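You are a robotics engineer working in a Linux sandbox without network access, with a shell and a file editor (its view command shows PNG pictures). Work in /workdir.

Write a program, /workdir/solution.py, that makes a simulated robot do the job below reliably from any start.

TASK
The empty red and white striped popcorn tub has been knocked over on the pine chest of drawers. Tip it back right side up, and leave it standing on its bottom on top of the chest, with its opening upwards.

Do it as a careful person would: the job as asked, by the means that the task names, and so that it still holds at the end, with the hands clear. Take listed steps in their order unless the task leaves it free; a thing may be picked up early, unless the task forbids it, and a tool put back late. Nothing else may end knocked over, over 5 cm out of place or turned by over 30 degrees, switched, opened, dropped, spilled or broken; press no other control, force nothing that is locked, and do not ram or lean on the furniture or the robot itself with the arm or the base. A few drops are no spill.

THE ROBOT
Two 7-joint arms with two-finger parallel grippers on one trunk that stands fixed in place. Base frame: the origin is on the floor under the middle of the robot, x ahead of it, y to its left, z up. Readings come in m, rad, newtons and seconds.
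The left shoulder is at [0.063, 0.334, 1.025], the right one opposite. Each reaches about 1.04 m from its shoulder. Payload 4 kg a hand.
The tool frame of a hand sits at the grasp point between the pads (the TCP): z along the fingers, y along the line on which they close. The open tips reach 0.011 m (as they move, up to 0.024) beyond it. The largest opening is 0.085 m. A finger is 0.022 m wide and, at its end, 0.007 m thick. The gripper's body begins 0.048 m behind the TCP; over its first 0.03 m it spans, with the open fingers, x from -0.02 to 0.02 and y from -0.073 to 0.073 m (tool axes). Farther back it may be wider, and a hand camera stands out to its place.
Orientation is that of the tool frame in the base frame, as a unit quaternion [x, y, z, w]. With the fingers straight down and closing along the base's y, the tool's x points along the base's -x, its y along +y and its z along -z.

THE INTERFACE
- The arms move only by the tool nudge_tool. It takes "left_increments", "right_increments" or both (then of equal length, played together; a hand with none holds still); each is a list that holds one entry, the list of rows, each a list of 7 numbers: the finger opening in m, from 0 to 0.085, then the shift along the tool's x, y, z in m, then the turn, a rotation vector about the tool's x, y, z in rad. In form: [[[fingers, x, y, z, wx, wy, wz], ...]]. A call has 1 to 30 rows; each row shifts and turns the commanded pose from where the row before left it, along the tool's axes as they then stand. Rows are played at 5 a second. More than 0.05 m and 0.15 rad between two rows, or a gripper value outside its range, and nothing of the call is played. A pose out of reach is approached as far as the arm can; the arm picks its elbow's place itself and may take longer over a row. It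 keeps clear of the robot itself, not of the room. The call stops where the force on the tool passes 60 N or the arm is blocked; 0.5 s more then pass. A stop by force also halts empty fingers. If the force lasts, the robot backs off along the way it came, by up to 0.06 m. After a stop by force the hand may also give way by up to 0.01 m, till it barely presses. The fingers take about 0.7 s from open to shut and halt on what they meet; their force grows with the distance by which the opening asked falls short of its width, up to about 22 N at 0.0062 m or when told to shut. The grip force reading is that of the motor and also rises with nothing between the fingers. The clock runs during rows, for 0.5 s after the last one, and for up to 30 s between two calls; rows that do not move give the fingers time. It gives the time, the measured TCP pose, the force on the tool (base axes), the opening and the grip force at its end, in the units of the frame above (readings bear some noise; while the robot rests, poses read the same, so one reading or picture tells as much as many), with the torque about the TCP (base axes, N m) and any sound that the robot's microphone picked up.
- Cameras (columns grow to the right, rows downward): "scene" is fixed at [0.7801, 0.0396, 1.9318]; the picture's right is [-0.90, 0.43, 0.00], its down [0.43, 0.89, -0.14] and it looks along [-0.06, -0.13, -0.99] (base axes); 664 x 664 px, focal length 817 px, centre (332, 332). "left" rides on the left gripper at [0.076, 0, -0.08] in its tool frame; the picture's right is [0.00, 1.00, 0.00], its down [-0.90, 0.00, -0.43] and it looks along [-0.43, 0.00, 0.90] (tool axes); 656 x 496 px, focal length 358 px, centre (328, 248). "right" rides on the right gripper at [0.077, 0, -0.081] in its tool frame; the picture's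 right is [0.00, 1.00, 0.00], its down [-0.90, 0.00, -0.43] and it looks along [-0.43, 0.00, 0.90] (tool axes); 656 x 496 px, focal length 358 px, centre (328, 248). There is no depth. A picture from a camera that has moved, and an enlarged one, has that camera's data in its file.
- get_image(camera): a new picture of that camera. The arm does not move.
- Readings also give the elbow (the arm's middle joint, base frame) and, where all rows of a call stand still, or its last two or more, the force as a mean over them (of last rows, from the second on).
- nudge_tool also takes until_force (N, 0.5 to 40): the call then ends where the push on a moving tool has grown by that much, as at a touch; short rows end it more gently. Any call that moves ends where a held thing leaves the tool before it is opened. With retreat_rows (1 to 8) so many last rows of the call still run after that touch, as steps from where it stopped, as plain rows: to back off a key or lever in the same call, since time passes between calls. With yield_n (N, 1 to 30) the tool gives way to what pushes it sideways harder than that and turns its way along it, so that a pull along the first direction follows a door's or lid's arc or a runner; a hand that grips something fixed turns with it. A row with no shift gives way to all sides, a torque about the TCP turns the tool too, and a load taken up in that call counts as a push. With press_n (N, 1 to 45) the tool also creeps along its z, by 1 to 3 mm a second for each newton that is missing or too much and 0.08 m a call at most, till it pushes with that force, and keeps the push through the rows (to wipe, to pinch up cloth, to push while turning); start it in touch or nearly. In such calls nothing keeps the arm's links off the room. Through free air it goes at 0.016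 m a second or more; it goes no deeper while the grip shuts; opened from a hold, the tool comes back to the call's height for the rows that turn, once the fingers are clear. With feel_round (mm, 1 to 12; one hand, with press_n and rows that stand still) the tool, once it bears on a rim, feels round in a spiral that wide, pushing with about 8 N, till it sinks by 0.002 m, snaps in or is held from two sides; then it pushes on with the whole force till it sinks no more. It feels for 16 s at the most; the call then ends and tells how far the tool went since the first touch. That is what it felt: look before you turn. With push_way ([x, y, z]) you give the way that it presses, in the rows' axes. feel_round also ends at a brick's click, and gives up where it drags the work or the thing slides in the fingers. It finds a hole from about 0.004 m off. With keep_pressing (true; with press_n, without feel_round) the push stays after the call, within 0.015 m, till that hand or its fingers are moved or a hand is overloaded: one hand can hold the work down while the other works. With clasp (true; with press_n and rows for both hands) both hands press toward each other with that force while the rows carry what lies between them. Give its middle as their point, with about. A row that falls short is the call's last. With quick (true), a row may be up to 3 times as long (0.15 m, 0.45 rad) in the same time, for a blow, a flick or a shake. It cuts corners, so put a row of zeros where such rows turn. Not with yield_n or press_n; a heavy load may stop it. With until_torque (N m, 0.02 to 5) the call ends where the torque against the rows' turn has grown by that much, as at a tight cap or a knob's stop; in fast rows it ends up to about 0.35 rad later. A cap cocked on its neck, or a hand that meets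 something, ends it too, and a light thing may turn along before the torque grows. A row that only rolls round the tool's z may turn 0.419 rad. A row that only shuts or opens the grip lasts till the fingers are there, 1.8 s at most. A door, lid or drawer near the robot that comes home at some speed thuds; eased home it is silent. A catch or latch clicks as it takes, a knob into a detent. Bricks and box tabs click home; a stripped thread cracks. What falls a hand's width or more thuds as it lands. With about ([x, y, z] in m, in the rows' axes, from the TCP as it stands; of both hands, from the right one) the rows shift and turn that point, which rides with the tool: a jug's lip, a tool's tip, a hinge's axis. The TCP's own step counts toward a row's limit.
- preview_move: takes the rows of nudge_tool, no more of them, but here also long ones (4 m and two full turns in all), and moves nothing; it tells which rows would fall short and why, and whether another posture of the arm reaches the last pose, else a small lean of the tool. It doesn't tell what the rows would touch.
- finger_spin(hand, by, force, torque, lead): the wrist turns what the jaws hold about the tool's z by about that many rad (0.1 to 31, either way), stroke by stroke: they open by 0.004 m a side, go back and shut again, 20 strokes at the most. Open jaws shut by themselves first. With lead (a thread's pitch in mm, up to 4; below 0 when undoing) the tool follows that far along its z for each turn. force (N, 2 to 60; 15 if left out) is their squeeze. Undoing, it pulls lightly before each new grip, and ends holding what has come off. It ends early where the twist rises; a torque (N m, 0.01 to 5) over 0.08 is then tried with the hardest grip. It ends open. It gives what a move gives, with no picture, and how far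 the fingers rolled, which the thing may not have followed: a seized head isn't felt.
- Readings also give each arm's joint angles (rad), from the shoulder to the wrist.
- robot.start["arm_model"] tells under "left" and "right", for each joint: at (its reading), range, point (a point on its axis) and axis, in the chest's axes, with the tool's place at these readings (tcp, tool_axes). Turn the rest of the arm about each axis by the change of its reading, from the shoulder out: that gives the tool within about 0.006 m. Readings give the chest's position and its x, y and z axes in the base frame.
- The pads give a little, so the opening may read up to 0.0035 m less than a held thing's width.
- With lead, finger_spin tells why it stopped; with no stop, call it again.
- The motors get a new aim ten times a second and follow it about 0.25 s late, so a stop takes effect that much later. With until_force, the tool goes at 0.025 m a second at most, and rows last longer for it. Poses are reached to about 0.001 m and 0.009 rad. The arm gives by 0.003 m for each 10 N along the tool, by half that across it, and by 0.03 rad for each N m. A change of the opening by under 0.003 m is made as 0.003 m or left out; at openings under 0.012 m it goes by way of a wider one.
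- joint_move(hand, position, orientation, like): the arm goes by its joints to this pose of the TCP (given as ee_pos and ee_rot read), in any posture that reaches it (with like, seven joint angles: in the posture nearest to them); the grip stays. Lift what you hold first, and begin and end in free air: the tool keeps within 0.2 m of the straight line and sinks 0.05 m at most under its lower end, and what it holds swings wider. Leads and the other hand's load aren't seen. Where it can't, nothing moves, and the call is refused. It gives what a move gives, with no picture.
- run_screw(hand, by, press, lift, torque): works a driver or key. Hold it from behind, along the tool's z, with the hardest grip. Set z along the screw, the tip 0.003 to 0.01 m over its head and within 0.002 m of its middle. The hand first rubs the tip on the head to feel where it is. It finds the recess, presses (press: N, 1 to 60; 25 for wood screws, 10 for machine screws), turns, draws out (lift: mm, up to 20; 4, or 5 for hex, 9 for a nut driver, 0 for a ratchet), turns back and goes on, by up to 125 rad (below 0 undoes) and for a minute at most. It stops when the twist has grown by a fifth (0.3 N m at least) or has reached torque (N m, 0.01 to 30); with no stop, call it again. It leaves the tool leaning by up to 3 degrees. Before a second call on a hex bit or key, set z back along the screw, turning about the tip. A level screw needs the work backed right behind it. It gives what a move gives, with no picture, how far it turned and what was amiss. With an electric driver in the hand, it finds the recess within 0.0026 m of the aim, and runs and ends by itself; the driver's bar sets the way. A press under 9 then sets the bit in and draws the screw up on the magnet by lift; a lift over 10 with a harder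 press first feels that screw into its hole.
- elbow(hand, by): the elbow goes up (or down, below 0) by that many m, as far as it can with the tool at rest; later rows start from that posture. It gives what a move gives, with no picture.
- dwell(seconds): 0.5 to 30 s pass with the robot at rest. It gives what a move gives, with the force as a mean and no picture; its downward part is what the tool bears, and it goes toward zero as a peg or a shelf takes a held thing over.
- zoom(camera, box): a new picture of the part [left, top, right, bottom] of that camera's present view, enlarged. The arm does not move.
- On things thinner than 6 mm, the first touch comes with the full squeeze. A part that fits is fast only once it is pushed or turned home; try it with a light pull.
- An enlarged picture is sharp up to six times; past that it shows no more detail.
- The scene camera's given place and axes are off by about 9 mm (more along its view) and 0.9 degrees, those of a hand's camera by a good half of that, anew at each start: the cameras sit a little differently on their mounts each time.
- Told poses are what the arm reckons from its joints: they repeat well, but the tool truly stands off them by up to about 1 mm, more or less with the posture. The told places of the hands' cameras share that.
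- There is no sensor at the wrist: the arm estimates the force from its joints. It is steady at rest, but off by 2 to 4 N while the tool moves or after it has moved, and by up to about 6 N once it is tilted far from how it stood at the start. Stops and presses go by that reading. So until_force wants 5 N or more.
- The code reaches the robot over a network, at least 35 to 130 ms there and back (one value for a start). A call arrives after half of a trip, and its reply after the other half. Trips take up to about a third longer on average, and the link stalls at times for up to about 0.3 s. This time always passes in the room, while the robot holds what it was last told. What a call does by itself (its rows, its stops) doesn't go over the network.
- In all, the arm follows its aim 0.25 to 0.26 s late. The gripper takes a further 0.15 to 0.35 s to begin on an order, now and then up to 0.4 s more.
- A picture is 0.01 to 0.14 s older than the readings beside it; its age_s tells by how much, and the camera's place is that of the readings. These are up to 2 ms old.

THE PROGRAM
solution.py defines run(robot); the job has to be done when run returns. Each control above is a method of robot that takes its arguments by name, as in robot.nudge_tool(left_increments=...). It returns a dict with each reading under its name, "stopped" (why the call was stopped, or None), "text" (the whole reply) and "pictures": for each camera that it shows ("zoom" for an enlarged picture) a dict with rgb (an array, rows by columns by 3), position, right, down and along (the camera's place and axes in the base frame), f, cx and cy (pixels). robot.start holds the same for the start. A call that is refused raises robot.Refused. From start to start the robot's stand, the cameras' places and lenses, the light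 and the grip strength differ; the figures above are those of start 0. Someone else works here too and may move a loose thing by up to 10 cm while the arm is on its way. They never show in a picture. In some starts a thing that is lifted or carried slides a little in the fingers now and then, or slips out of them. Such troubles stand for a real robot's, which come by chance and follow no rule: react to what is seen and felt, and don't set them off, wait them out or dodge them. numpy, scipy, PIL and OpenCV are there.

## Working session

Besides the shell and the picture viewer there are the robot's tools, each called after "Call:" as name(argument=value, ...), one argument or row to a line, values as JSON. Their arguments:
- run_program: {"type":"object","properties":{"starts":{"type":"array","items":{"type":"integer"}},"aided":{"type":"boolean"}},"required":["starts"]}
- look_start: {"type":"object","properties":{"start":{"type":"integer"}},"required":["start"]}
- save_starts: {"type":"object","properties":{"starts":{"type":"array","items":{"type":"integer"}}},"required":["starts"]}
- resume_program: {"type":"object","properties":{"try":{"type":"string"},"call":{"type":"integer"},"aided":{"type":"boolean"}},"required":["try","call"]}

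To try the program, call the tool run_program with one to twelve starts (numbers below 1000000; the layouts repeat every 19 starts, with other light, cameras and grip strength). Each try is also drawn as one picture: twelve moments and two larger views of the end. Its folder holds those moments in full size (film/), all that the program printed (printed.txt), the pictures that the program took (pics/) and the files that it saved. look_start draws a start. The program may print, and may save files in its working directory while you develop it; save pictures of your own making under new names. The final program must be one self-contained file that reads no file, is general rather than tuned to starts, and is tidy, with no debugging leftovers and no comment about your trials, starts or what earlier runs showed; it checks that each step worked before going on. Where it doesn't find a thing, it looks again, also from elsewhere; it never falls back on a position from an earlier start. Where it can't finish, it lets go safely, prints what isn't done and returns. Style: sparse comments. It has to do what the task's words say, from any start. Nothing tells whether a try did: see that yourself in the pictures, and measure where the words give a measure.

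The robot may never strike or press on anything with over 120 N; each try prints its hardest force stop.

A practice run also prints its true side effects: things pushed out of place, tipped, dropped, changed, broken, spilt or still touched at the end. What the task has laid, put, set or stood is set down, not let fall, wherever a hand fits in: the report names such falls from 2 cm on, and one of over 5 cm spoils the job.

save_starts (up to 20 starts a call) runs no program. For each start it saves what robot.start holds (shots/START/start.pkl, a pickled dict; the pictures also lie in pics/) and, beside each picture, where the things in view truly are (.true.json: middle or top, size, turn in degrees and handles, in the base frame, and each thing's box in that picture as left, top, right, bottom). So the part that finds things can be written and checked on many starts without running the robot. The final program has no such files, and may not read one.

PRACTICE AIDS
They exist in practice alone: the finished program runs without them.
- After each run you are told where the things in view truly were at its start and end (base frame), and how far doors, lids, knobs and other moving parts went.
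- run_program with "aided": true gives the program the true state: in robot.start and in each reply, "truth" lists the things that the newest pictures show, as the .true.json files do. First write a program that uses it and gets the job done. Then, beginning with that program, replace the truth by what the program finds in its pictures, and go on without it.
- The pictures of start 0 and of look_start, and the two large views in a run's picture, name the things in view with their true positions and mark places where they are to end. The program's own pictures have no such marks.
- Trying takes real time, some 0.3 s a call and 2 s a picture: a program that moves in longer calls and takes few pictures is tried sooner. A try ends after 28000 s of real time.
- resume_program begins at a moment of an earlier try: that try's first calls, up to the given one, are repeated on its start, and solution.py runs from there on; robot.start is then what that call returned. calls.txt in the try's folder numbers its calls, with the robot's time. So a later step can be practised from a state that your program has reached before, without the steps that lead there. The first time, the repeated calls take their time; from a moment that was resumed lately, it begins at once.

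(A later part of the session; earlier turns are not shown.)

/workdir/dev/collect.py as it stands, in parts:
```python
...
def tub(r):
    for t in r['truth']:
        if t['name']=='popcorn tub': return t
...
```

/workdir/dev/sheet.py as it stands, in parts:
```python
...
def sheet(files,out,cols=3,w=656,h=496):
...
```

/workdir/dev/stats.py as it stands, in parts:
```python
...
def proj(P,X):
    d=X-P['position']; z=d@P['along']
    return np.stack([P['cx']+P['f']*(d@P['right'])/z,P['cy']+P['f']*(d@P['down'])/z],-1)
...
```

```bash
cd /workdir; cat > dev/p1_vision.py <<'EOF'
"""Stand a knocked-over popcorn tub upright on the chest of drawers."""
import math
from dataclasses import dataclass

import cv2
import numpy as np
from scipy.optimize import least_squares
from scipy.spatial.transform import Rotation

UP = np.array([0.0, 0.0, 1.0])

# The tub: a tapered wall with a rolled rim, in metres.
HEIGHT = 0.135
BASE_R = 0.0615
WALL_R = 0.0755
RIM_R = 0.079
RIM_DEPTH = 0.005
TAPER = math.atan2(WALL_R - BASE_R, HEIGHT)
STRIPE = 0.010

# Expected mounting error of each camera, per axis: metres, radians.
MOUNT_ERROR = {"scene": (0.006, 0.009), "left": (0.003, 0.005), "right": (0.003, 0.005)}


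def unit(v):
    return np.asarray(v, float) / max(np.linalg.norm(v), 1e-12)


def turn(rotvec):
    return Rotation.from_rotvec(rotvec).as_matrix()


def across(axis):
    """Two unit vectors square to the axis, the first as far upward as it can be."""
    ref = UP if abs(axis[2]) < 0.97 else np.array([-1.0, 0.0, 0.0])
    first = unit(ref - axis * (ref @ axis))
    return first, np.cross(axis, first)


def disc(radius):
    size = 2 * max(1, round(radius)) + 1
    return cv2.getStructuringElement(cv2.MORPH_ELLIPSE, (size, size))


def thin_out(points, count):
    if len(points) <= count:
        return points
    return points[np.linspace(0, len(points) - 1, count).astype(int)]


@dataclass
class Tub:
    centre: np.ndarray
    axis: np.ndarray

    def rings(self, *heights_and_radii, count=48):
        first, second = across(self.axis)
        angles = np.linspace(0, 2 * np.pi, count, endpoint=False)[:, None]
        spokes = np.cos(angles) * first + np.sin(angles) * second
        return [self.centre + (h - HEIGHT / 2) * self.axis + r * spokes for h, r in heights_and_radii]

    def ends(self):
        return np.vstack(self.rings((0, BASE_R), (HEIGHT - RIM_DEPTH / 2, RIM_R)))

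    def lowest(self):
        return self.ends()[:, 2].min()

    def tilt(self):
        return math.acos(np.clip(self.axis[2], -1, 1))

    def shifted_from(self, other):
        return np.linalg.norm(self.centre - other.centre) + HEIGHT / 2 * np.linalg.norm(self.axis - other.axis)


class View:
    """One picture, sorted by colour."""

    def __init__(self, camera, picture):
        self.camera = camera
        self.position = np.array(picture["position"], float)
        self.axes = np.array([picture["right"], picture["down"], picture["along"]], float)
        self.f = picture["f"]
        self.middle = np.array([picture["cx"], picture["cy"]])
        rgb = cv2.GaussianBlur(picture["rgb"].astype(np.float32), (0, 0), 0.7)
        self.size = np.array(rgb.shape[1::-1])
        r, g, b = np.moveaxis(rgb, 2, 0)
        hue, sat, value = np.moveaxis(cv2.cvtColor(rgb / 255, cv2.COLOR_RGB2HSV), 2, 0)
        self.red = ((r - g) - np.maximum(g - b, 0) > 0.30 * r + 5) & (r > b)
        self.pale = (sat < 0.45) & (value > 0.2) & ~self.red
        woody = (hue > 21) & (hue < 48) & (value > 0.06)
        strong = sat[woody & (sat > 0.55)]
        self.pine = woody & (sat > (np.median(strong) if strong.size else 0.66) - 0.11)
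        self.backdrop = self.pine | ((hue > 170) & (hue < 230) & (sat > 0.68) & (value > 0.06))

    def frame(self, mount):
        return self.position + mount[:3] @ self.axes, turn(mount[3:]) @ self.axes

    def project(self, points, frame):
        local = (points - frame[0]) @ frame[1].T
        return self.middle + self.f * local[..., :2] / np.maximum(local[..., 2:], 0.01)

    def ray(self, pixel):
        return unit(np.append((pixel - self.middle) / self.f, 1) @ self.axes)


class Sighting:
    """The red stripes and the nearby backdrop's edge in one view, as pixels."""

    def __init__(self, view, near):
        self.view = view
        self.scale = view.f / max(np.linalg.norm(near - view.position) - 0.02, 0.08)
        self.found = False
        reach = disc(min(STRIPE * self.scale, 30))
        red = view.red.astype(np.uint8)
        closed = cv2.morphologyEx(red, cv2.MORPH_CLOSE, reach, borderType=cv2.BORDER_CONSTANT, borderValue=0)
        between = (closed > 0) & view.pale
        count, labels = cv2.connectedComponents(cv2.dilate(closed, disc(0.003 * self.scale)))
        votes = np.bincount(labels[between], minlength=count)
        if votes.max() < 6e-4 * self.scale ** 2:
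            return
        between &= labels == votes.argmax()
        gap = cv2.distanceTransform((~between).astype(np.uint8), cv2.DIST_L2, 3)
        red &= (labels == votes.argmax()) & (gap < 2 * STRIPE * self.scale)
        contours = cv2.findContours(red, cv2.RETR_EXTERNAL, cv2.CHAIN_APPROX_NONE)[0]
        if not contours:
            return
        edge = np.vstack(contours)
        hull = cv2.convexHull(edge)
        filled = cv2.fillConvexPoly(np.zeros_like(red), hull, 1)
        self.area = cv2.contourArea(hull)
        self.middle = np.argwhere(filled).mean(0)[::-1]
        self.stripes = thin_out(edge[:, 0].astype(float), 200)
        corners = hull[:, 0].astype(float)
        self.corners = corners[((corners > 2) & (corners < view.size - 3)).all(1)]

        backdrop = cv2.morphologyEx(view.backdrop.astype(np.uint8), cv2.MORPH_OPEN, disc(1))
        border = (backdrop > cv2.erode(backdrop, disc(1)))
        away = cv2.distanceTransform(1 - filled, cv2.DIST_L2, 3)
        rows, columns = np.nonzero(border & (away > 0) & (away < 0.16 * self.scale))
        order = np.argsort(np.arctan2(rows - self.middle[1], columns - self.middle[0]))
        self.border = np.column_stack([columns, rows]).astype(float)[order]
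        self.found = True

    def focus(self, tub, mount, margin, count):
        """Keep the backdrop's edge where it runs within the margin of the tub's outline."""
        outline = self.view.project(tub.ends(), self.view.frame(mount))
        close = outside(self.border, outline) < margin * self.scale
        self.outline = thin_out(self.border[close], count)

    def gaps(self, tub, mount):
        """Signed distances in metres, positive where a pixel contradicts the pose."""
        view = self.view
        frame = view.frame(mount)
        base, printed, rim = (view.project(ring, frame) for ring in tub.rings(
            (0, BASE_R), (HEIGHT - RIM_DEPTH, WALL_R), (HEIGHT - RIM_DEPTH / 2, RIM_R)))
        wall = np.vstack([base, printed])
        stripes = outside(self.stripes, wall)
        along = (frame[0] - tub.centre) @ tub.axis
        if abs(along) > HEIGHT / 2:
            stripes = np.maximum(stripes, -outside(self.stripes, rim if along > 0 else base))
        corners = outside(self.corners, wall)
        outline = -outside(self.outline, np.vstack([base, rim]))
        return (stripes + 0.5) / self.scale, (corners + 0.7) / self.scale, (outline + 1.0) / self.scale


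def outside(points, shape):
    """How far each point lies outside the convex hull of the shape."""
    hull = shape[cv2.convexHull(shape.astype(np.float32), returnPoints=False)[:, 0]]
    edges = np.roll(hull, -1, 0) - hull
    normals = edges[:, ::-1] * [1, -1] / (np.linalg.norm(edges, axis=1, keepdims=True) + 1e-12)
    return (points @ normals.T - (normals * hull).sum(1)).max(1)


def soften(gap, width):
    """Contradictions count with a long tail; slack, which any occluder causes, counts little."""
    x = gap / width
    wrong = np.sqrt(4 * np.log1p(x * x / 4))
    return np.where(x > 0, wrong, x / np.sqrt(1 + x * x))


class Eyes:
    """Fits the tub's pose to several views, and with it the cameras' mounting errors."""

    def __init__(self):
        self.mounts = {camera: np.zeros(6) for camera in MOUNT_ERROR}

    def frame(self, view):
        return view.frame(self.mounts[view.camera])

    def refine(self, sightings, tub, widths, calibrate=False, steps=12, hold=0.1):
        cameras = sorted({s.view.camera for s in sightings}) if calibrate else []
        spread = {camera: np.repeat(MOUNT_ERROR[camera], 3) for camera in cameras}
        first, second = across(tub.axis)

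        def unpack(x):
            mounts = dict(self.mounts)
            mounts.update({c: x[5 + 6 * i:11 + 6 * i] * spread[c] for i, c in enumerate(cameras)})
            return Tub(tub.centre + 0.01 * x[:3], unit(tub.axis + 0.15 * (x[3] * first + x[4] * second))), mounts

        def residuals(x, width):
            pose, mounts = unpack(x)
            parts = [x[:5] * 0.01 / hold, x[5:]]
            for s in sightings:
                stripes, corners, outline = s.gaps(pose, mounts[s.view.camera])
                parts += [0.5 * soften(np.maximum(stripes, 0), width), 0.5 * soften(corners, width),
                          0.5 * soften(outline, width)]
            return np.concatenate(parts)

        x = np.concatenate([np.zeros(5)] + [self.mounts[c] / spread[c] for c in cameras])
        for width in widths:
            pose, mounts = unpack(x)
            for s in sightings:
                s.focus(pose, mounts[s.view.camera], 3 * width, 150)
            x = least_squares(residuals, x, args=(width,), max_nfev=steps, ftol=1e-3, xtol=1e-3).x
        pose, self.mounts = unpack(x)
        return pose

    def misfit(self, sighting, tub, tolerance=0.003):
        """The share of the pixels that contradict the pose."""
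        mount = self.mounts[sighting.view.camera]
        sighting.focus(tub, mount, tolerance, 300)
        stripes, corners, outline = sighting.gaps(tub, mount)
        return ((stripes > tolerance).sum() + (outline > tolerance).sum()) / (len(stripes) + len(outline))

    def rough_place(self, sightings):
        """Where the lines of sight meet, with the stripes' apparent size as a weak range."""
        weights, pulls = np.zeros((3, 3)), np.zeros(3)
        for s in sightings:
            ray = s.view.ray(s.middle)
            distance = s.view.f * math.sqrt(HEIGHT * (BASE_R + WALL_R) / s.area)
            weight = np.eye(3) - 0.995 * np.outer(ray, ray)
            weights += weight
            pulls += weight @ (s.view.position + distance * ray)
        return np.linalg.solve(weights, pulls)

    def search(self, sightings):
        """The best of the poses refined from seeds in all directions."""
        centre = self.rough_place(sightings)
        seeds = [UP, -UP] + [np.array([math.cos(a), math.sin(a), 0.12]) for a in np.arange(8) * np.pi / 4]
        seeds += [np.array([math.cos(a), math.sin(a), 1.0]) for a in np.arange(4) * np.pi / 2]
        poses = [self.refine(sightings, Tub(centre, unit(axis)), (0.012, 0.005), steps=8) for axis in seeds]
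        return min(poses, key=lambda pose: sum(self.misfit(s, pose, 0.006) for s in sightings))
EOF
cat > dev/vis.py <<'EOF'
import numpy as np,cv2,pickle
def load(n,run='006'):
    return pickle.load(open(f'/workdir/runs/{run}_start{n}/shots.pkl','rb'))
def truth(sh):
    return [t for t in sh['truth'] if t['name']=='popcorn tub'][0]
def overlay(M,eyes,s,tub,pic,size=480):
    im=pic['rgb'].copy(); v=s.view; fr=eyes.frame(v)
    rings=[v.project(r,fr) for r in tub.rings((0,M.BASE_R),(M.HEIGHT-M.RIM_DEPTH/2,M.RIM_R))]
    al=np.vstack(rings); lo=al.min(0); hi=al.max(0); c=(lo+hi)/2; r=min((hi-lo).max()*0.65,330); c=np.clip(c,r*.7,v.size-r*.7)
    k=size/(2*r); A=np.array([[k,0,-k*(c[0]-r)],[0,k,-k*(c[1]-r)]])
    im=cv2.warpAffine(im,A,(size,size),flags=cv2.INTER_CUBIC)
    T=lambda p:np.round((p@A[:,:2].T+A[:,2])*16).astype(np.int32)
    for g in rings: cv2.polylines(im,[T(g)],True,(0,255,0),1,cv2.LINE_AA,4)
    if s.found:
        for P,col in((s.stripes,(0,0,0)),(s.outline,(255,0,255)),(s.corners,(255,255,0))):
            for p in T(P): cv2.circle(im,tuple(int(a) for a in p),24,col,-1,cv2.LINE_AA,4)
    return im
EOF
cat > dev/t1.py <<'EOF'
import sys,time;sys.path.insert(0,'dev')
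import p1_vision as M, numpy as np
from vis import *; from sheet import sheet
A=np.array([0,-np.sin(np.radians(83)),np.cos(np.radians(83))])
def err(t,c): return np.round((t.centre-c)*1000,1),round(np.degrees(np.arccos(t.axis@A)),1)
for n in range(100,112):
    S=load(n); c=np.array(truth(S[0])['centre']); e=M.Eyes(); t0=time.time()
    V=[M.View(x['cam'],x['pic']) for x in S[:7]]
    G=[M.Sighting(v,np.array([.8,0,.8])) for v in V[:3]]
    p=e.rough_place([g for g in G if g.found])
    G=[M.Sighting(v,p) for v in V]
    t1=time.time()
    a=e.search([G[i] for i in(2,3,4) if G[i].found]); t2=time.time()
    b=e.refine([G[i] for i in(2,3,4) if G[i].found],a,(0.006,0.002),True)
    d=e.refine([G[i] for i in(2,3,4,5) if G[i].found],b,(0.005,0.0015),True)
    f=e.refine([G[i] for i in(2,3,4,5,6) if G[i].found],d,(0.004,0.001),True); t3=time.time()
    print(n,''.join(str(int(g.found)) for g in G),np.round((p-c)*1000),*err(a,c),*err(d,c),*err(f,c),[round(float(e.misfit(g,f)),2) for g in G[2:] if g.found],'%.1f %.1f %.1f'%(t1-t0,t2-t1,t3-t2))
    if n==100: ims=[]
    if n in(100,107): ims+=[overlay(M,e,G[i],f,S[i]['pic']) for i in(3,4,5,6)]
sheet(ims,'v/s.png',4,480,480)
EOF
python3 dev/t1.py
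```

```text
100 1111111 [-3.  1. 10.] [ 0.2 -7.3  0.8] 6.8 [-7.8 -2.7  7.5] 1.2 [-1.1 -4.3  4.5] 0.6 [0.0, 0.0, 0.01, 0.0, 0.04] 0.2 1.3 1.3
101 1111111 [13.  6. -7.] [ 6.7 -5.  -0.3] 0.9 [-8.5 -1.9 13.2] 0.9 [-3.2 -5.2  5.4] 0.7 [0.0, 0.0, 0.0, 0.0, 0.0] 0.2 1.2 1.3
102 1111111 [-25.   5.  22.] [-15.5  -4.8   7.8] 5.7 [-5.6 -4.8 13.5] 0.3 [-2.7 -7.4  7. ] 0.7 [0.0, 0.0, 0.0, 0.0, 0.02] 0.2 1.2 1.0
103 1111111 [-19.   4.  23.] [-11.    0.9   9. ] 0.3 [-7.  -0.7  9.5] 0.7 [-1.5 -3.6  2.5] 0.2 [0.0, 0.0, 0.0, 0.0, 0.0] 0.1 1.2 1.2
104 1111111 [-14.  16.   5.] [-13.8   4.    5.1] 2.8 [-7.5 -6.3  8.8] 1.0 [-2.6 -6.9  5.6] 0.7 [0.0, 0.0, 0.0, 0.0, 0.04] 0.1 1.2 1.1
105 1111111 [-26.   6.  36.] [-19.9  13.6  16.9] 3.4 [-7.7 -0.9 19.1] 0.2 [-4.2 -8.3  9.3] 1.1 [0.0, 0.02, 0.0, 0.0, 0.0] 0.2 1.2 1.5
106 1111111 [7. 0. 2.] [12.6 -1.  -7.6] 1.2 [-4.9 -3.4  5.7] 1.0 [-1.2 -3.9  3.2] 0.5 [0.0, 0.01, 0.0, 0.0, 0.0] 0.1 1.1 1.0
107 1111111 [  7. -11.  -6.] [ 15.8  -9.6 -14. ] 1.0 [-7.1 -4.7  6.1] 1.2 [-2.2 -6.   5.1] 0.8 [0.02, 0.01, 0.0, 0.0, 0.03] 0.2 1.2 1.0
108 1111111 [ 3.  8. -4.] [-3.  -5.2 -1.7] 3.1 [-7.2 -5.7  8.7] 0.9 [-2.5 -6.5  5.7] 0.8 [0.0, 0.01, 0.0, 0.0, 0.04] 0.1 1.2 1.2
109 1111111 [-13.   9.  25.] [-2.   2.1  3.8] 2.3 [-9.2 -2.9 12.9] 1.6 [-2.8 -5.6  6.7] 1.0 [0.0, 0.0, 0.0, 0.0, 0.02] 0.2 1.1 1.1
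110 1111111 [ 2. 17. -5.] [-3.4  6.8  0.6] 3.1 [-8.3 -4.1 11.1] 1.1 [-2.9 -5.8  6.1] 0.7 [0.0, 0.0, 0.0, 0.0, 0.03] 0.1 1.2 1.0
111 1111111 [-2.  3.  3.] [-2.9 -5.1 -2.5] 1.5 [-7.6 -5.9  7.1] 1.1 [-3.7 -7.2  5.6] 1.0 [0.0, 0.0, 0.0, 0.0, 0.0] 0.2 1.2 1.0
```

View /workdir/v/s.png

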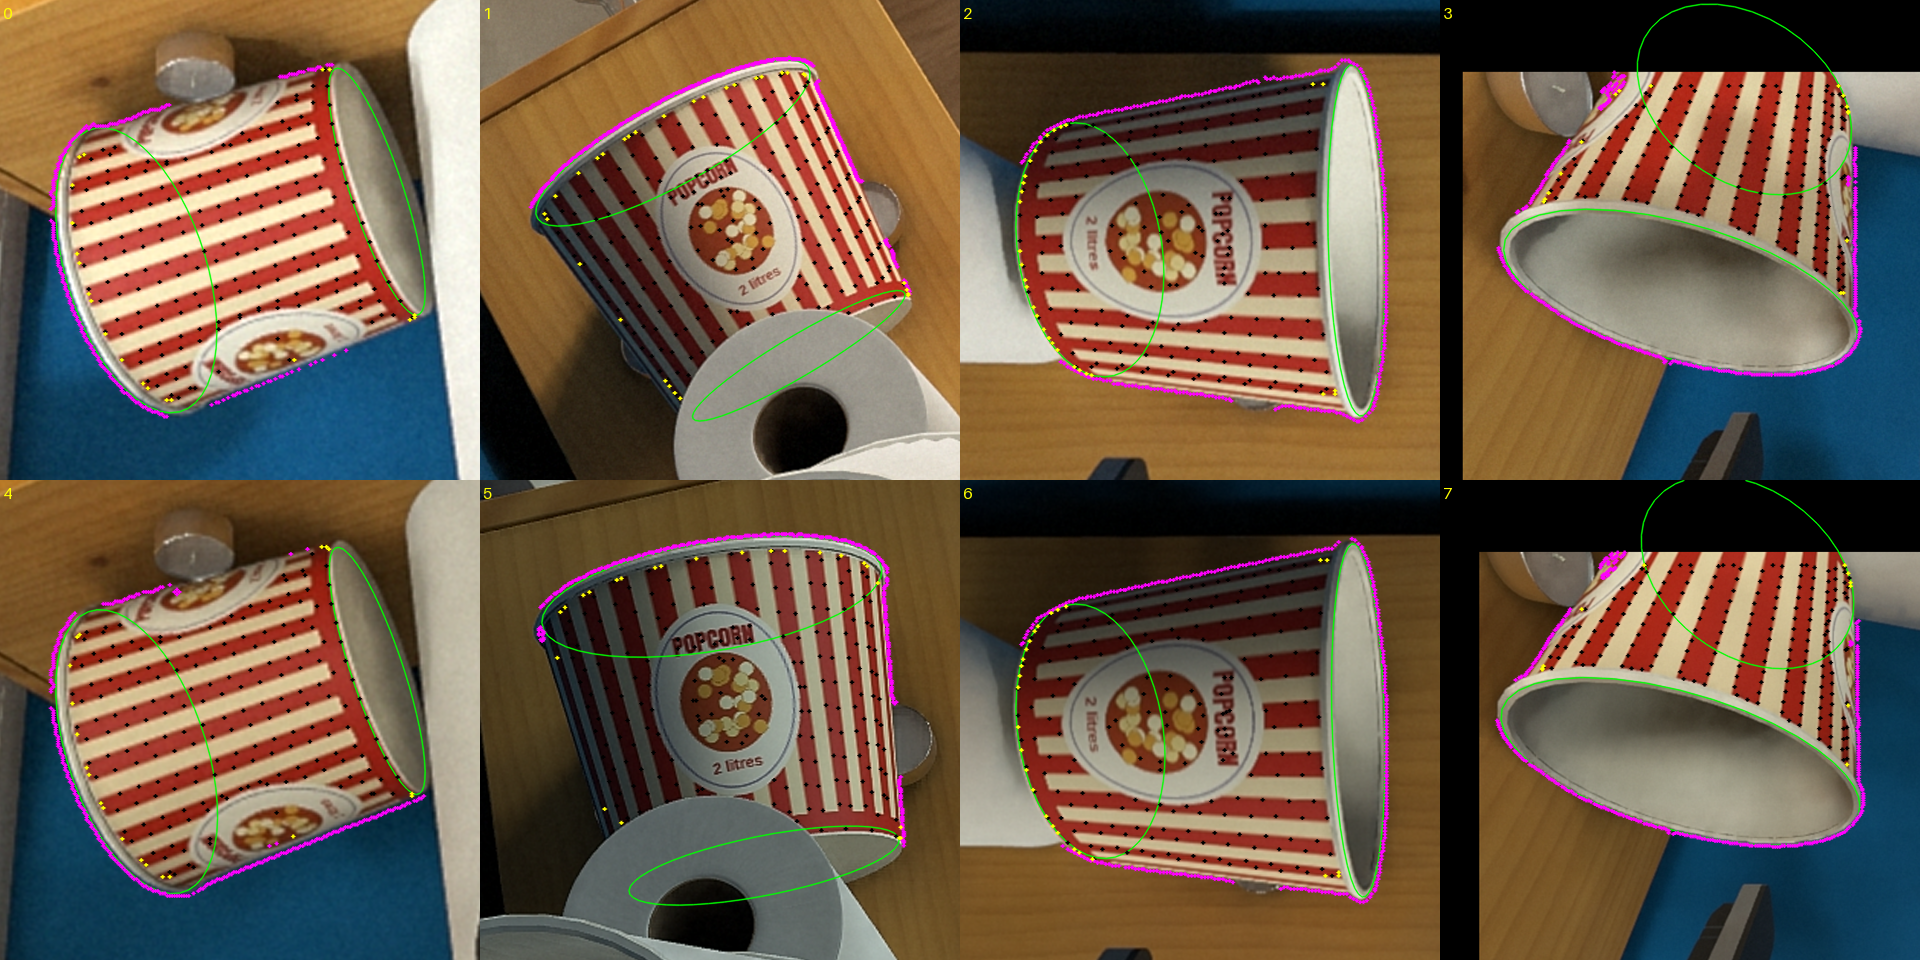

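```bash
cd /workdir; python3 - <<'EOF'
s=open('dev/p1_vision.py').read()
a=s.index("        base, printed, rim = (view.project"); b=s.index("def outside(")
s=s[:a]+'''        base, printed, *rim = view.project(np.array(tub.rings(*PROFILE)), frame)
        wall, rim = np.vstack([base, printed]), np.vstack(rim)
        stripes = outside(self.stripes, wall)
        along = (frame[0] - tub.centre) @ tub.axis
        if abs(along) > HEIGHT / 2:
            stripes = np.maximum(stripes, -outside(self.stripes, rim if along > 0 else base))
        corners = outside(self.corners, wall)
        outline = -np.minimum(outside(self.outline, wall), outside(self.outline, rim))
        return (stripes + 0.5) / self.scale, (corners + 0.5) / self.scale, (outline + 1.0) / self.scale


'''+s[b:]
s=s.replace("STRIPE = 0.010\n","STRIPE = 0.010\nPROFILE = ((0, BASE_R), (HEIGHT - RIM_DEPTH, WALL_R), (HEIGHT - 0.004, RIM_R), (HEIGHT - 0.0005, RIM_R - 0.001))\n")
s=s.replace('np.array([picture["cx"], picture["cy"]])','np.array([picture["cx"], picture["cy"]]) - 0.5')
open('dev/p1_vision.py','w').write(s)
EOF
cat > dev/t2.py <<'EOF'
import sys,time;sys.path.insert(0,'dev')
import p1_vision as M, numpy as np
from vis import *
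from scipy.optimize import least_squares
D=[]
for n in range(100,112,2):
    S=load(n); c=np.array(truth(S[0])['centre']); e=M.Eyes()
    tub=M.Tub(c,np.array([0,-np.sin(np.radians(83)),np.cos(np.radians(83))]))
    G=[M.Sighting(M.View(x['cam'],x['pic']),c) for x in S[1:8]]
    e.refine(G,tub,(0.006,0.003),True,hold=0.0002)
    ce=np.array(truth(S[-1])['centre']); ce[2]=0.697+0.0675
    E=[M.Sighting(M.View(x['cam'],x['pic']),ce) for x in S[15:17]]
    D.append((tub,e,G,M.Tub(ce,M.UP),E))
p0=np.array([0,0.0615,0.130,0.0755,0.131,0.079,0.1345,0.078,np.radians(83)])
cams=['scene','left','right']
def res(x,w):
    p=p0+x[:9]*0.002; M.PROFILE=p[:8].reshape(4,2); out=[x[:9]*0.5]
    for i,(tub,e,G,te,E) in enumerate(D):
        y=x[9+18*i:27+18*i]; out.append(y)
        for j,cn in enumerate(cams): e.mounts[cn]=y[6*j:6*j+6]*np.repeat(M.MOUNT_ERROR[cn],3)
        tub.axis=np.array([0,-np.sin(p[8]),np.cos(p[8])])
        for T,L in((tub,G),(te,E)):
          for s in L:
            a,b,c=s.gaps(T,e.mounts[s.view.camera]); out+=[.5*M.soften(np.maximum(a,0),w),.5*M.soften(b,w),.5*M.soften(c,w)]
    return np.concatenate(out)
x=np.concatenate([np.zeros(9)]+[e.mounts[c]/np.repeat(M.MOUNT_ERROR[c],3) for _,e,*_ in D for c in cams])
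for w in(0.002,0.001):
    for tub,e,G,te,E in D:
        for s in G: s.focus(tub,e.mounts[s.view.camera],3*w+.002,150)
        for s in E: s.focus(te,e.mounts[s.view.camera],3*w+.002,150)
    r=least_squares(res,x,args=(w,),max_nfev=12); x=r.x; res(x,w)
    print(np.round(p0+x[:9]*0.002,4),r.cost)
for _,e,*_ in D: print({k:np.round(v*1000,1).tolist() for k,v in e.mounts.items()})
EOF
python3 dev/t2.py
```

```text
[-3.0000e-04  6.4100e-02  1.3230e-01  8.0600e-02  1.3470e-01  8.3600e-02
  1.3790e-01  8.2200e-02  1.4547e+00] 618.0091228714283
[-1.2000e-03  6.3700e-02  1.3240e-01  8.0500e-02  1.3300e-01  8.2200e-02
  1.3740e-01  7.7800e-02  1.4568e+00] 965.2812504804162
{'scene': [-0.1, -2.6, -1.9, -4.4, 0.5, -2.2], 'left': [-0.3, -7.6, 3.0, -8.7, 2.4, -8.5], 'right': [3.8, 4.5, -13.4, 6.7, -4.5, 3.5]}
{'scene': [-2.8, 2.4, -3.8, 14.2, 8.0, 2.6], 'left': [-0.7, -1.4, 1.5, 0.9, 2.1, -3.9], 'right': [-4.7, 5.7, 2.0, 5.0, -4.7, 0.6]}
{'scene': [-6.0, 1.0, 3.6, 0.9, 10.8, -9.8], 'left': [2.6, -0.3, -2.6, 9.1, 0.2, 6.5], 'right': [-7.6, 1.1, -1.9, -7.7, 1.6, 4.7]}
{'scene': [3.4, -2.6, -5.5, -8.2, -6.2, 4.9], 'left': [-1.5, 3.0, 3.4, 6.9, 0.3, -1.8], 'right': [-3.2, 4.9, -5.9, -14.0, 2.4, 3.1]}
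{'scene': [-0.5, -3.7, -4.7, -3.4, 2.6, 6.3], 'left': [2.8, -4.5, -0.0, -3.6, -5.4, 7.1], 'right': [0.1, 2.9, -8.9, 0.9, -0.7, 6.1]}
{'scene': [-3.1, 1.2, 5.4, 1.2, 3.8, -24.3], 'left': [0.7, 1.8, 3.0, 2.8, -3.4, 0.2], 'right': [-1.0, 2.3, -0.2, -3.8, -4.0, 1.9]}
```

```bash
cd /workdir; cat > dev/t3.py <<'EOF'
import sys,time;sys.path.insert(0,'dev')
import p1_vision as M, numpy as np
from vis import *; from sheet import sheet
from scipy.optimize import least_squares
D=[]
A=np.array([0,-np.sin(np.radians(83)),np.cos(np.radians(83))])
e=M.Eyes()
for n in range(100,112,2):
    S=load(n); c=np.array(truth(S[0])['centre'])
    for i in(3,4,5,6,15,16):
        c=np.array(truth(S[i])['centre'])
        s=M.Sighting(M.View(S[i]['cam'],S[i]['pic']),c)
        t=e.refine([s],M.Tub(c,A if i<10 else M.UP),(0.006,0.003))
        D.append((s,t,S[i],c))
p0=np.array([0,0.0625,0.129,0.077,0.132,0.080,0.135,0.078])
free=[1,2,3,4,5,7]
def pose(t,y):
    a,b=M.across(t.axis); return M.Tub(t.centre+0.01*y[:3],M.unit(t.axis+0.1*(y[3]*a+y[4]*b)))
def res(x,w):
    p=p0.copy(); p[free]+=x[:6]*0.002; M.PROFILE=p.reshape(4,2); out=[x[:6]*0.3]
    for i,(s,t,_,_) in enumerate(D):
        y=x[6+5*i:11+5*i]; out.append(y*0.3)
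        a,b,c=s.gaps(pose(t,y),np.zeros(6)); out+=[.5*M.soften(np.maximum(a,0),w),.5*M.soften(b,w),.5*M.soften(c,w)]
    return np.concatenate(out)
x=np.zeros(6+5*len(D))
for w in(0.002,0.001):
    for i,(s,t,_,_) in enumerate(D): s.focus(pose(t,x[6+5*i:11+5*i]),np.zeros(6),3*w+.002,150)
    r=least_squares(res,x,args=(w,),max_nfev=12); x=r.x; res(x,w)
    print(np.round(M.PROFILE,4).tolist(),r.cost)
for i,(s,t,sh,c) in enumerate(D):
    q=pose(t,x[6+5*i:11+5*i]); print('%.3f'%(np.linalg.norm(q.centre-s.view.position)/np.linalg.norm(c-s.view.position)),end=' ' if i%6<5 else '\n')
ims=[]
for i in(2,3,4):
    s,t,sh,c=D[i]; q=pose(t,x[6+5*i:11+5*i]); im=cv2.resize(sh['pic']['rgb'],None,fx=2,fy=2,interpolation=cv2.INTER_CUBIC)
    for r in q.rings(*M.PROFILE): cv2.polylines(im,[np.round((s.view.project(r,e.frame(s.view))*2+.5)*16).astype(np.int32)],True,(0,255,0),1,cv2.LINE_AA,4)
    ims.append(im[:660,0:760] if i>2 else im[:660,150:910])
sheet(ims[:2],'v/s.png',2,760,660)
EOF
python3 dev/t3.py
```

```text
[[0.0, 0.0618], [0.1267, 0.078], [0.1322, 0.0808], [0.135, 0.0689]] 167.13518150423172
[[0.0, 0.062], [0.1269, 0.078], [0.1323, 0.0807], [0.135, 0.0685]] 267.264051449549
0.964 0.968 1.001 1.023 1.010 0.961
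0.962 0.969 0.947 0.962 0.956 0.959
0.974 0.963 0.957 0.963 0.962 0.970
0.962 0.980 0.977 0.993 0.985 0.957
0.969 0.971 0.984 1.003 1.008 0.965
0.960 0.962 0.959 0.968 0.963 0.956
```

View /workdir/v/s.png

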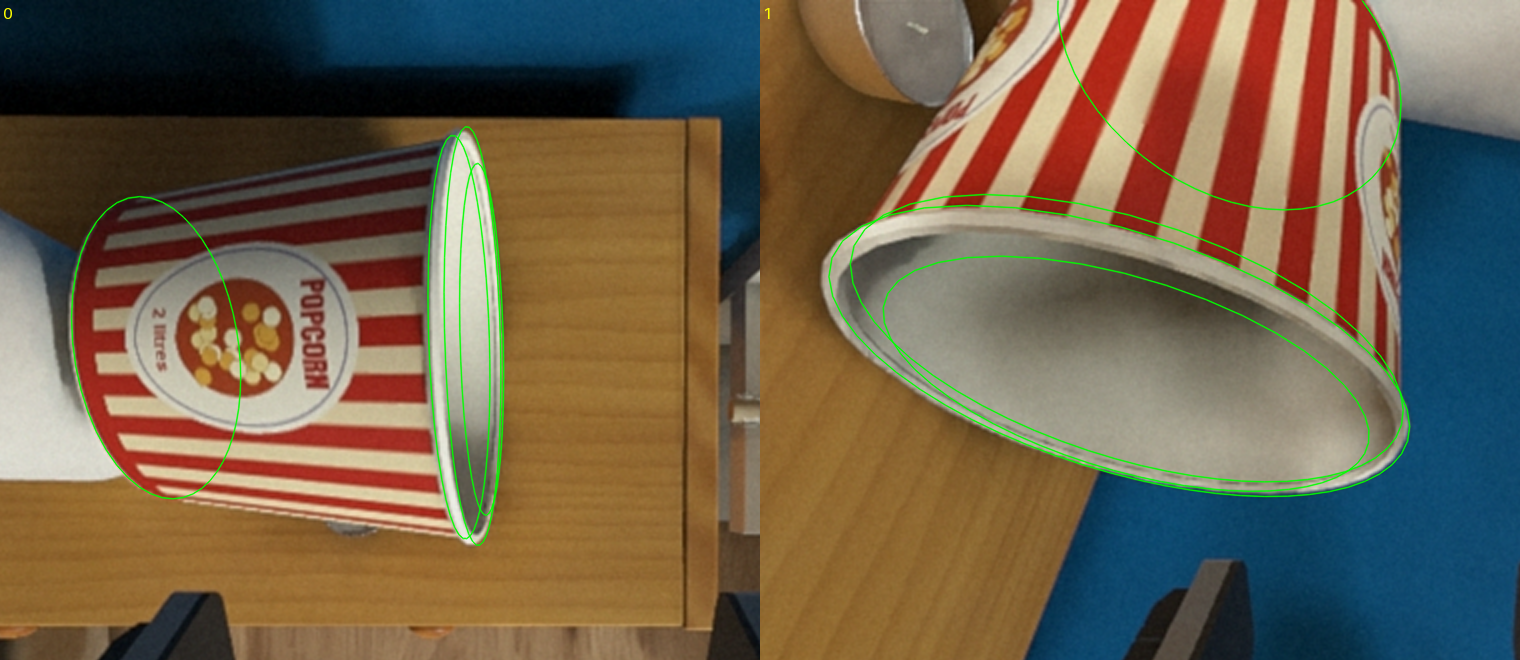

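```bash
cd /workdir; python3 - <<'EOF'
s=open('dev/p1_vision.py').read()
a=s.index("HEIGHT = 0.135"); b=s.index("def unit(")
s=s[:a]+'''HEIGHT = 0.135
BASE_R = 0.0637
WALL_R = 0.0803
RIM_R = 0.083
STRIPE = 0.010
WALL = ((0.0, BASE_R), (0.1315, WALL_R))
RIM = ((0.133, RIM_R), (0.137, RIM_R - 0.001))
TAPER = math.atan2(WALL_R - BASE_R, HEIGHT)

# Expected mounting error of each camera: shift (m) and turn (rad) along its own axes.
HAND_MOUNT = np.array([0.0035, 0.0035, 0.006, 0.0055, 0.0055, 0.0055])
MOUNT_ERROR = {"scene": 1.7 * HAND_MOUNT, "left": HAND_MOUNT, "right": HAND_MOUNT}


'''+s[b:]
s=s.replace("tub.rings(*PROFILE)","tub.rings(*WALL, *RIM)")
s=s.replace("return np.vstack(self.rings((0, BASE_R), (HEIGHT - RIM_DEPTH / 2, RIM_R)))","return np.vstack(self.rings(WALL[0], (HEIGHT, RIM_R)))")
s=s.replace("return self.ends()[:, 2].min()","return np.vstack(self.rings(*WALL))[:, 2].min()")
s=s.replace("        spread = {camera: np.repeat(MOUNT_ERROR[camera], 3) for camera in cameras}\n","").replace("spread[c]","MOUNT_ERROR[c]")
open('dev/p1_vision.py','w').write(s)
s=open('dev/vis.py').read()
s=s.replace("(M.HEIGHT-M.RIM_DEPTH/2,M.RIM_R)","(M.HEIGHT,M.RIM_R)")
open('dev/vis.py','w').write(s)
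EOF
python3 dev/t1.py
```

```text
100 1111111 [-2.  2. 10.] [ 0.9 -2.4 -0.6] 6.9 [-2.2  0.   3.5] 0.4 [ 0.4 -0.2  1.4] 0.5 [0.0, 0.01, 0.0, 0.0, 0.0] 0.2 1.4 1.4
101 1111111 [13.  8. -6.] [ 7.9 -1.3 -2.3] 0.5 [-3.8  0.6  5.3] 1.2 [-1.3 -0.4  0.9] 0.8 [0.0, 0.0, 0.0, 0.0, 0.0] 0.2 1.3 1.1
102 1111111 [-25.   6.  22.] [-12.1  -1.1   4.8] 6.0 [-1.6 -2.6  3. ] 0.4 [-0.6 -2.2  2.1] 0.3 [0.0, 0.0, 0.0, 0.0, 0.03] 0.2 1.3 0.9
103 1111111 [-17.   4.  23.] [-8.9  3.2  7.7] 3.1 [-1.2  2.4  3.5] 0.4 [ 0.5  1.2 -2.2] 0.6 [0.0, 0.0, 0.0, 0.0, 0.0] 0.1 1.3 0.9
104 1111111 [-13.  17.   5.] [-11.7   7.7   3.2] 2.3 [-1.  -2.6  0.1] 0.5 [-1.1 -2.4  1.7] 0.6 [0.0, 0.0, 0.0, 0.0, 0.02] 0.1 1.3 0.9
105 1111111 [-25.   7.  36.] [-16.9  15.3  13.3] 3.2 [-3.6 -1.8  9.2] 0.3 [-1.7 -2.8  3.5] 0.4 [0.0, 0.0, 0.01, 0.0, 0.01] 0.1 1.3 1.2
106 1111111 [7. 1. 3.] [15.1  3.1 -9.9] 0.6 [ 2.1 -0.3 -4.8] 0.5 [ 0.9  1.  -1.6] 0.5 [0.0, 0.0, 0.0, 0.0, 0.0] 0.2 1.3 0.9
107 1111111 [  7. -10.  -5.] [ 17.1  -6.  -17.1] 0.7 [-0.7 -2.  -4.9] 0.7 [-0.5 -1.5  0.9] 0.6 [0.01, 0.01, 0.03, 0.0, 0.03] 0.1 1.2 0.8
108 1111111 [ 3.  9. -3.] [-1.  -1.7 -3.6] 3.1 [-1.3 -2.3  1.4] 0.6 [-0.3 -1.7  2. ] 0.4 [0.0, 0.01, 0.01, 0.0, 0.0] 0.1 1.3 1.2
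109 1111111 [-12.   9.  25.] [1.1 4.3 1.7] 0.2 [-3.   0.7  4. ] 0.3 [-0.2 -0.3  1.1] 0.8 [0.0, 0.0, 0.0, 0.0, 0.03] 0.2 1.3 0.9
110 1111111 [ 4. 18. -5.] [-1.3  5.8 -1.2] 2.2 [-2.  -0.3  0.8] 0.7 [-0.6 -0.8  0.7] 0.6 [0.0, 0.0, 0.0, 0.0, 0.03] 0.1 1.3 0.9
111 1111111 [-1.  4.  4.] [-1.2 -1.4 -4.3] 1.7 [-1.9 -3.4 -1. ] 0.9 [-1.6 -2.4  1.2] 0.7 [0.0, 0.0, 0.01, 0.0, 0.0] 0.1 1.3 0.8
```

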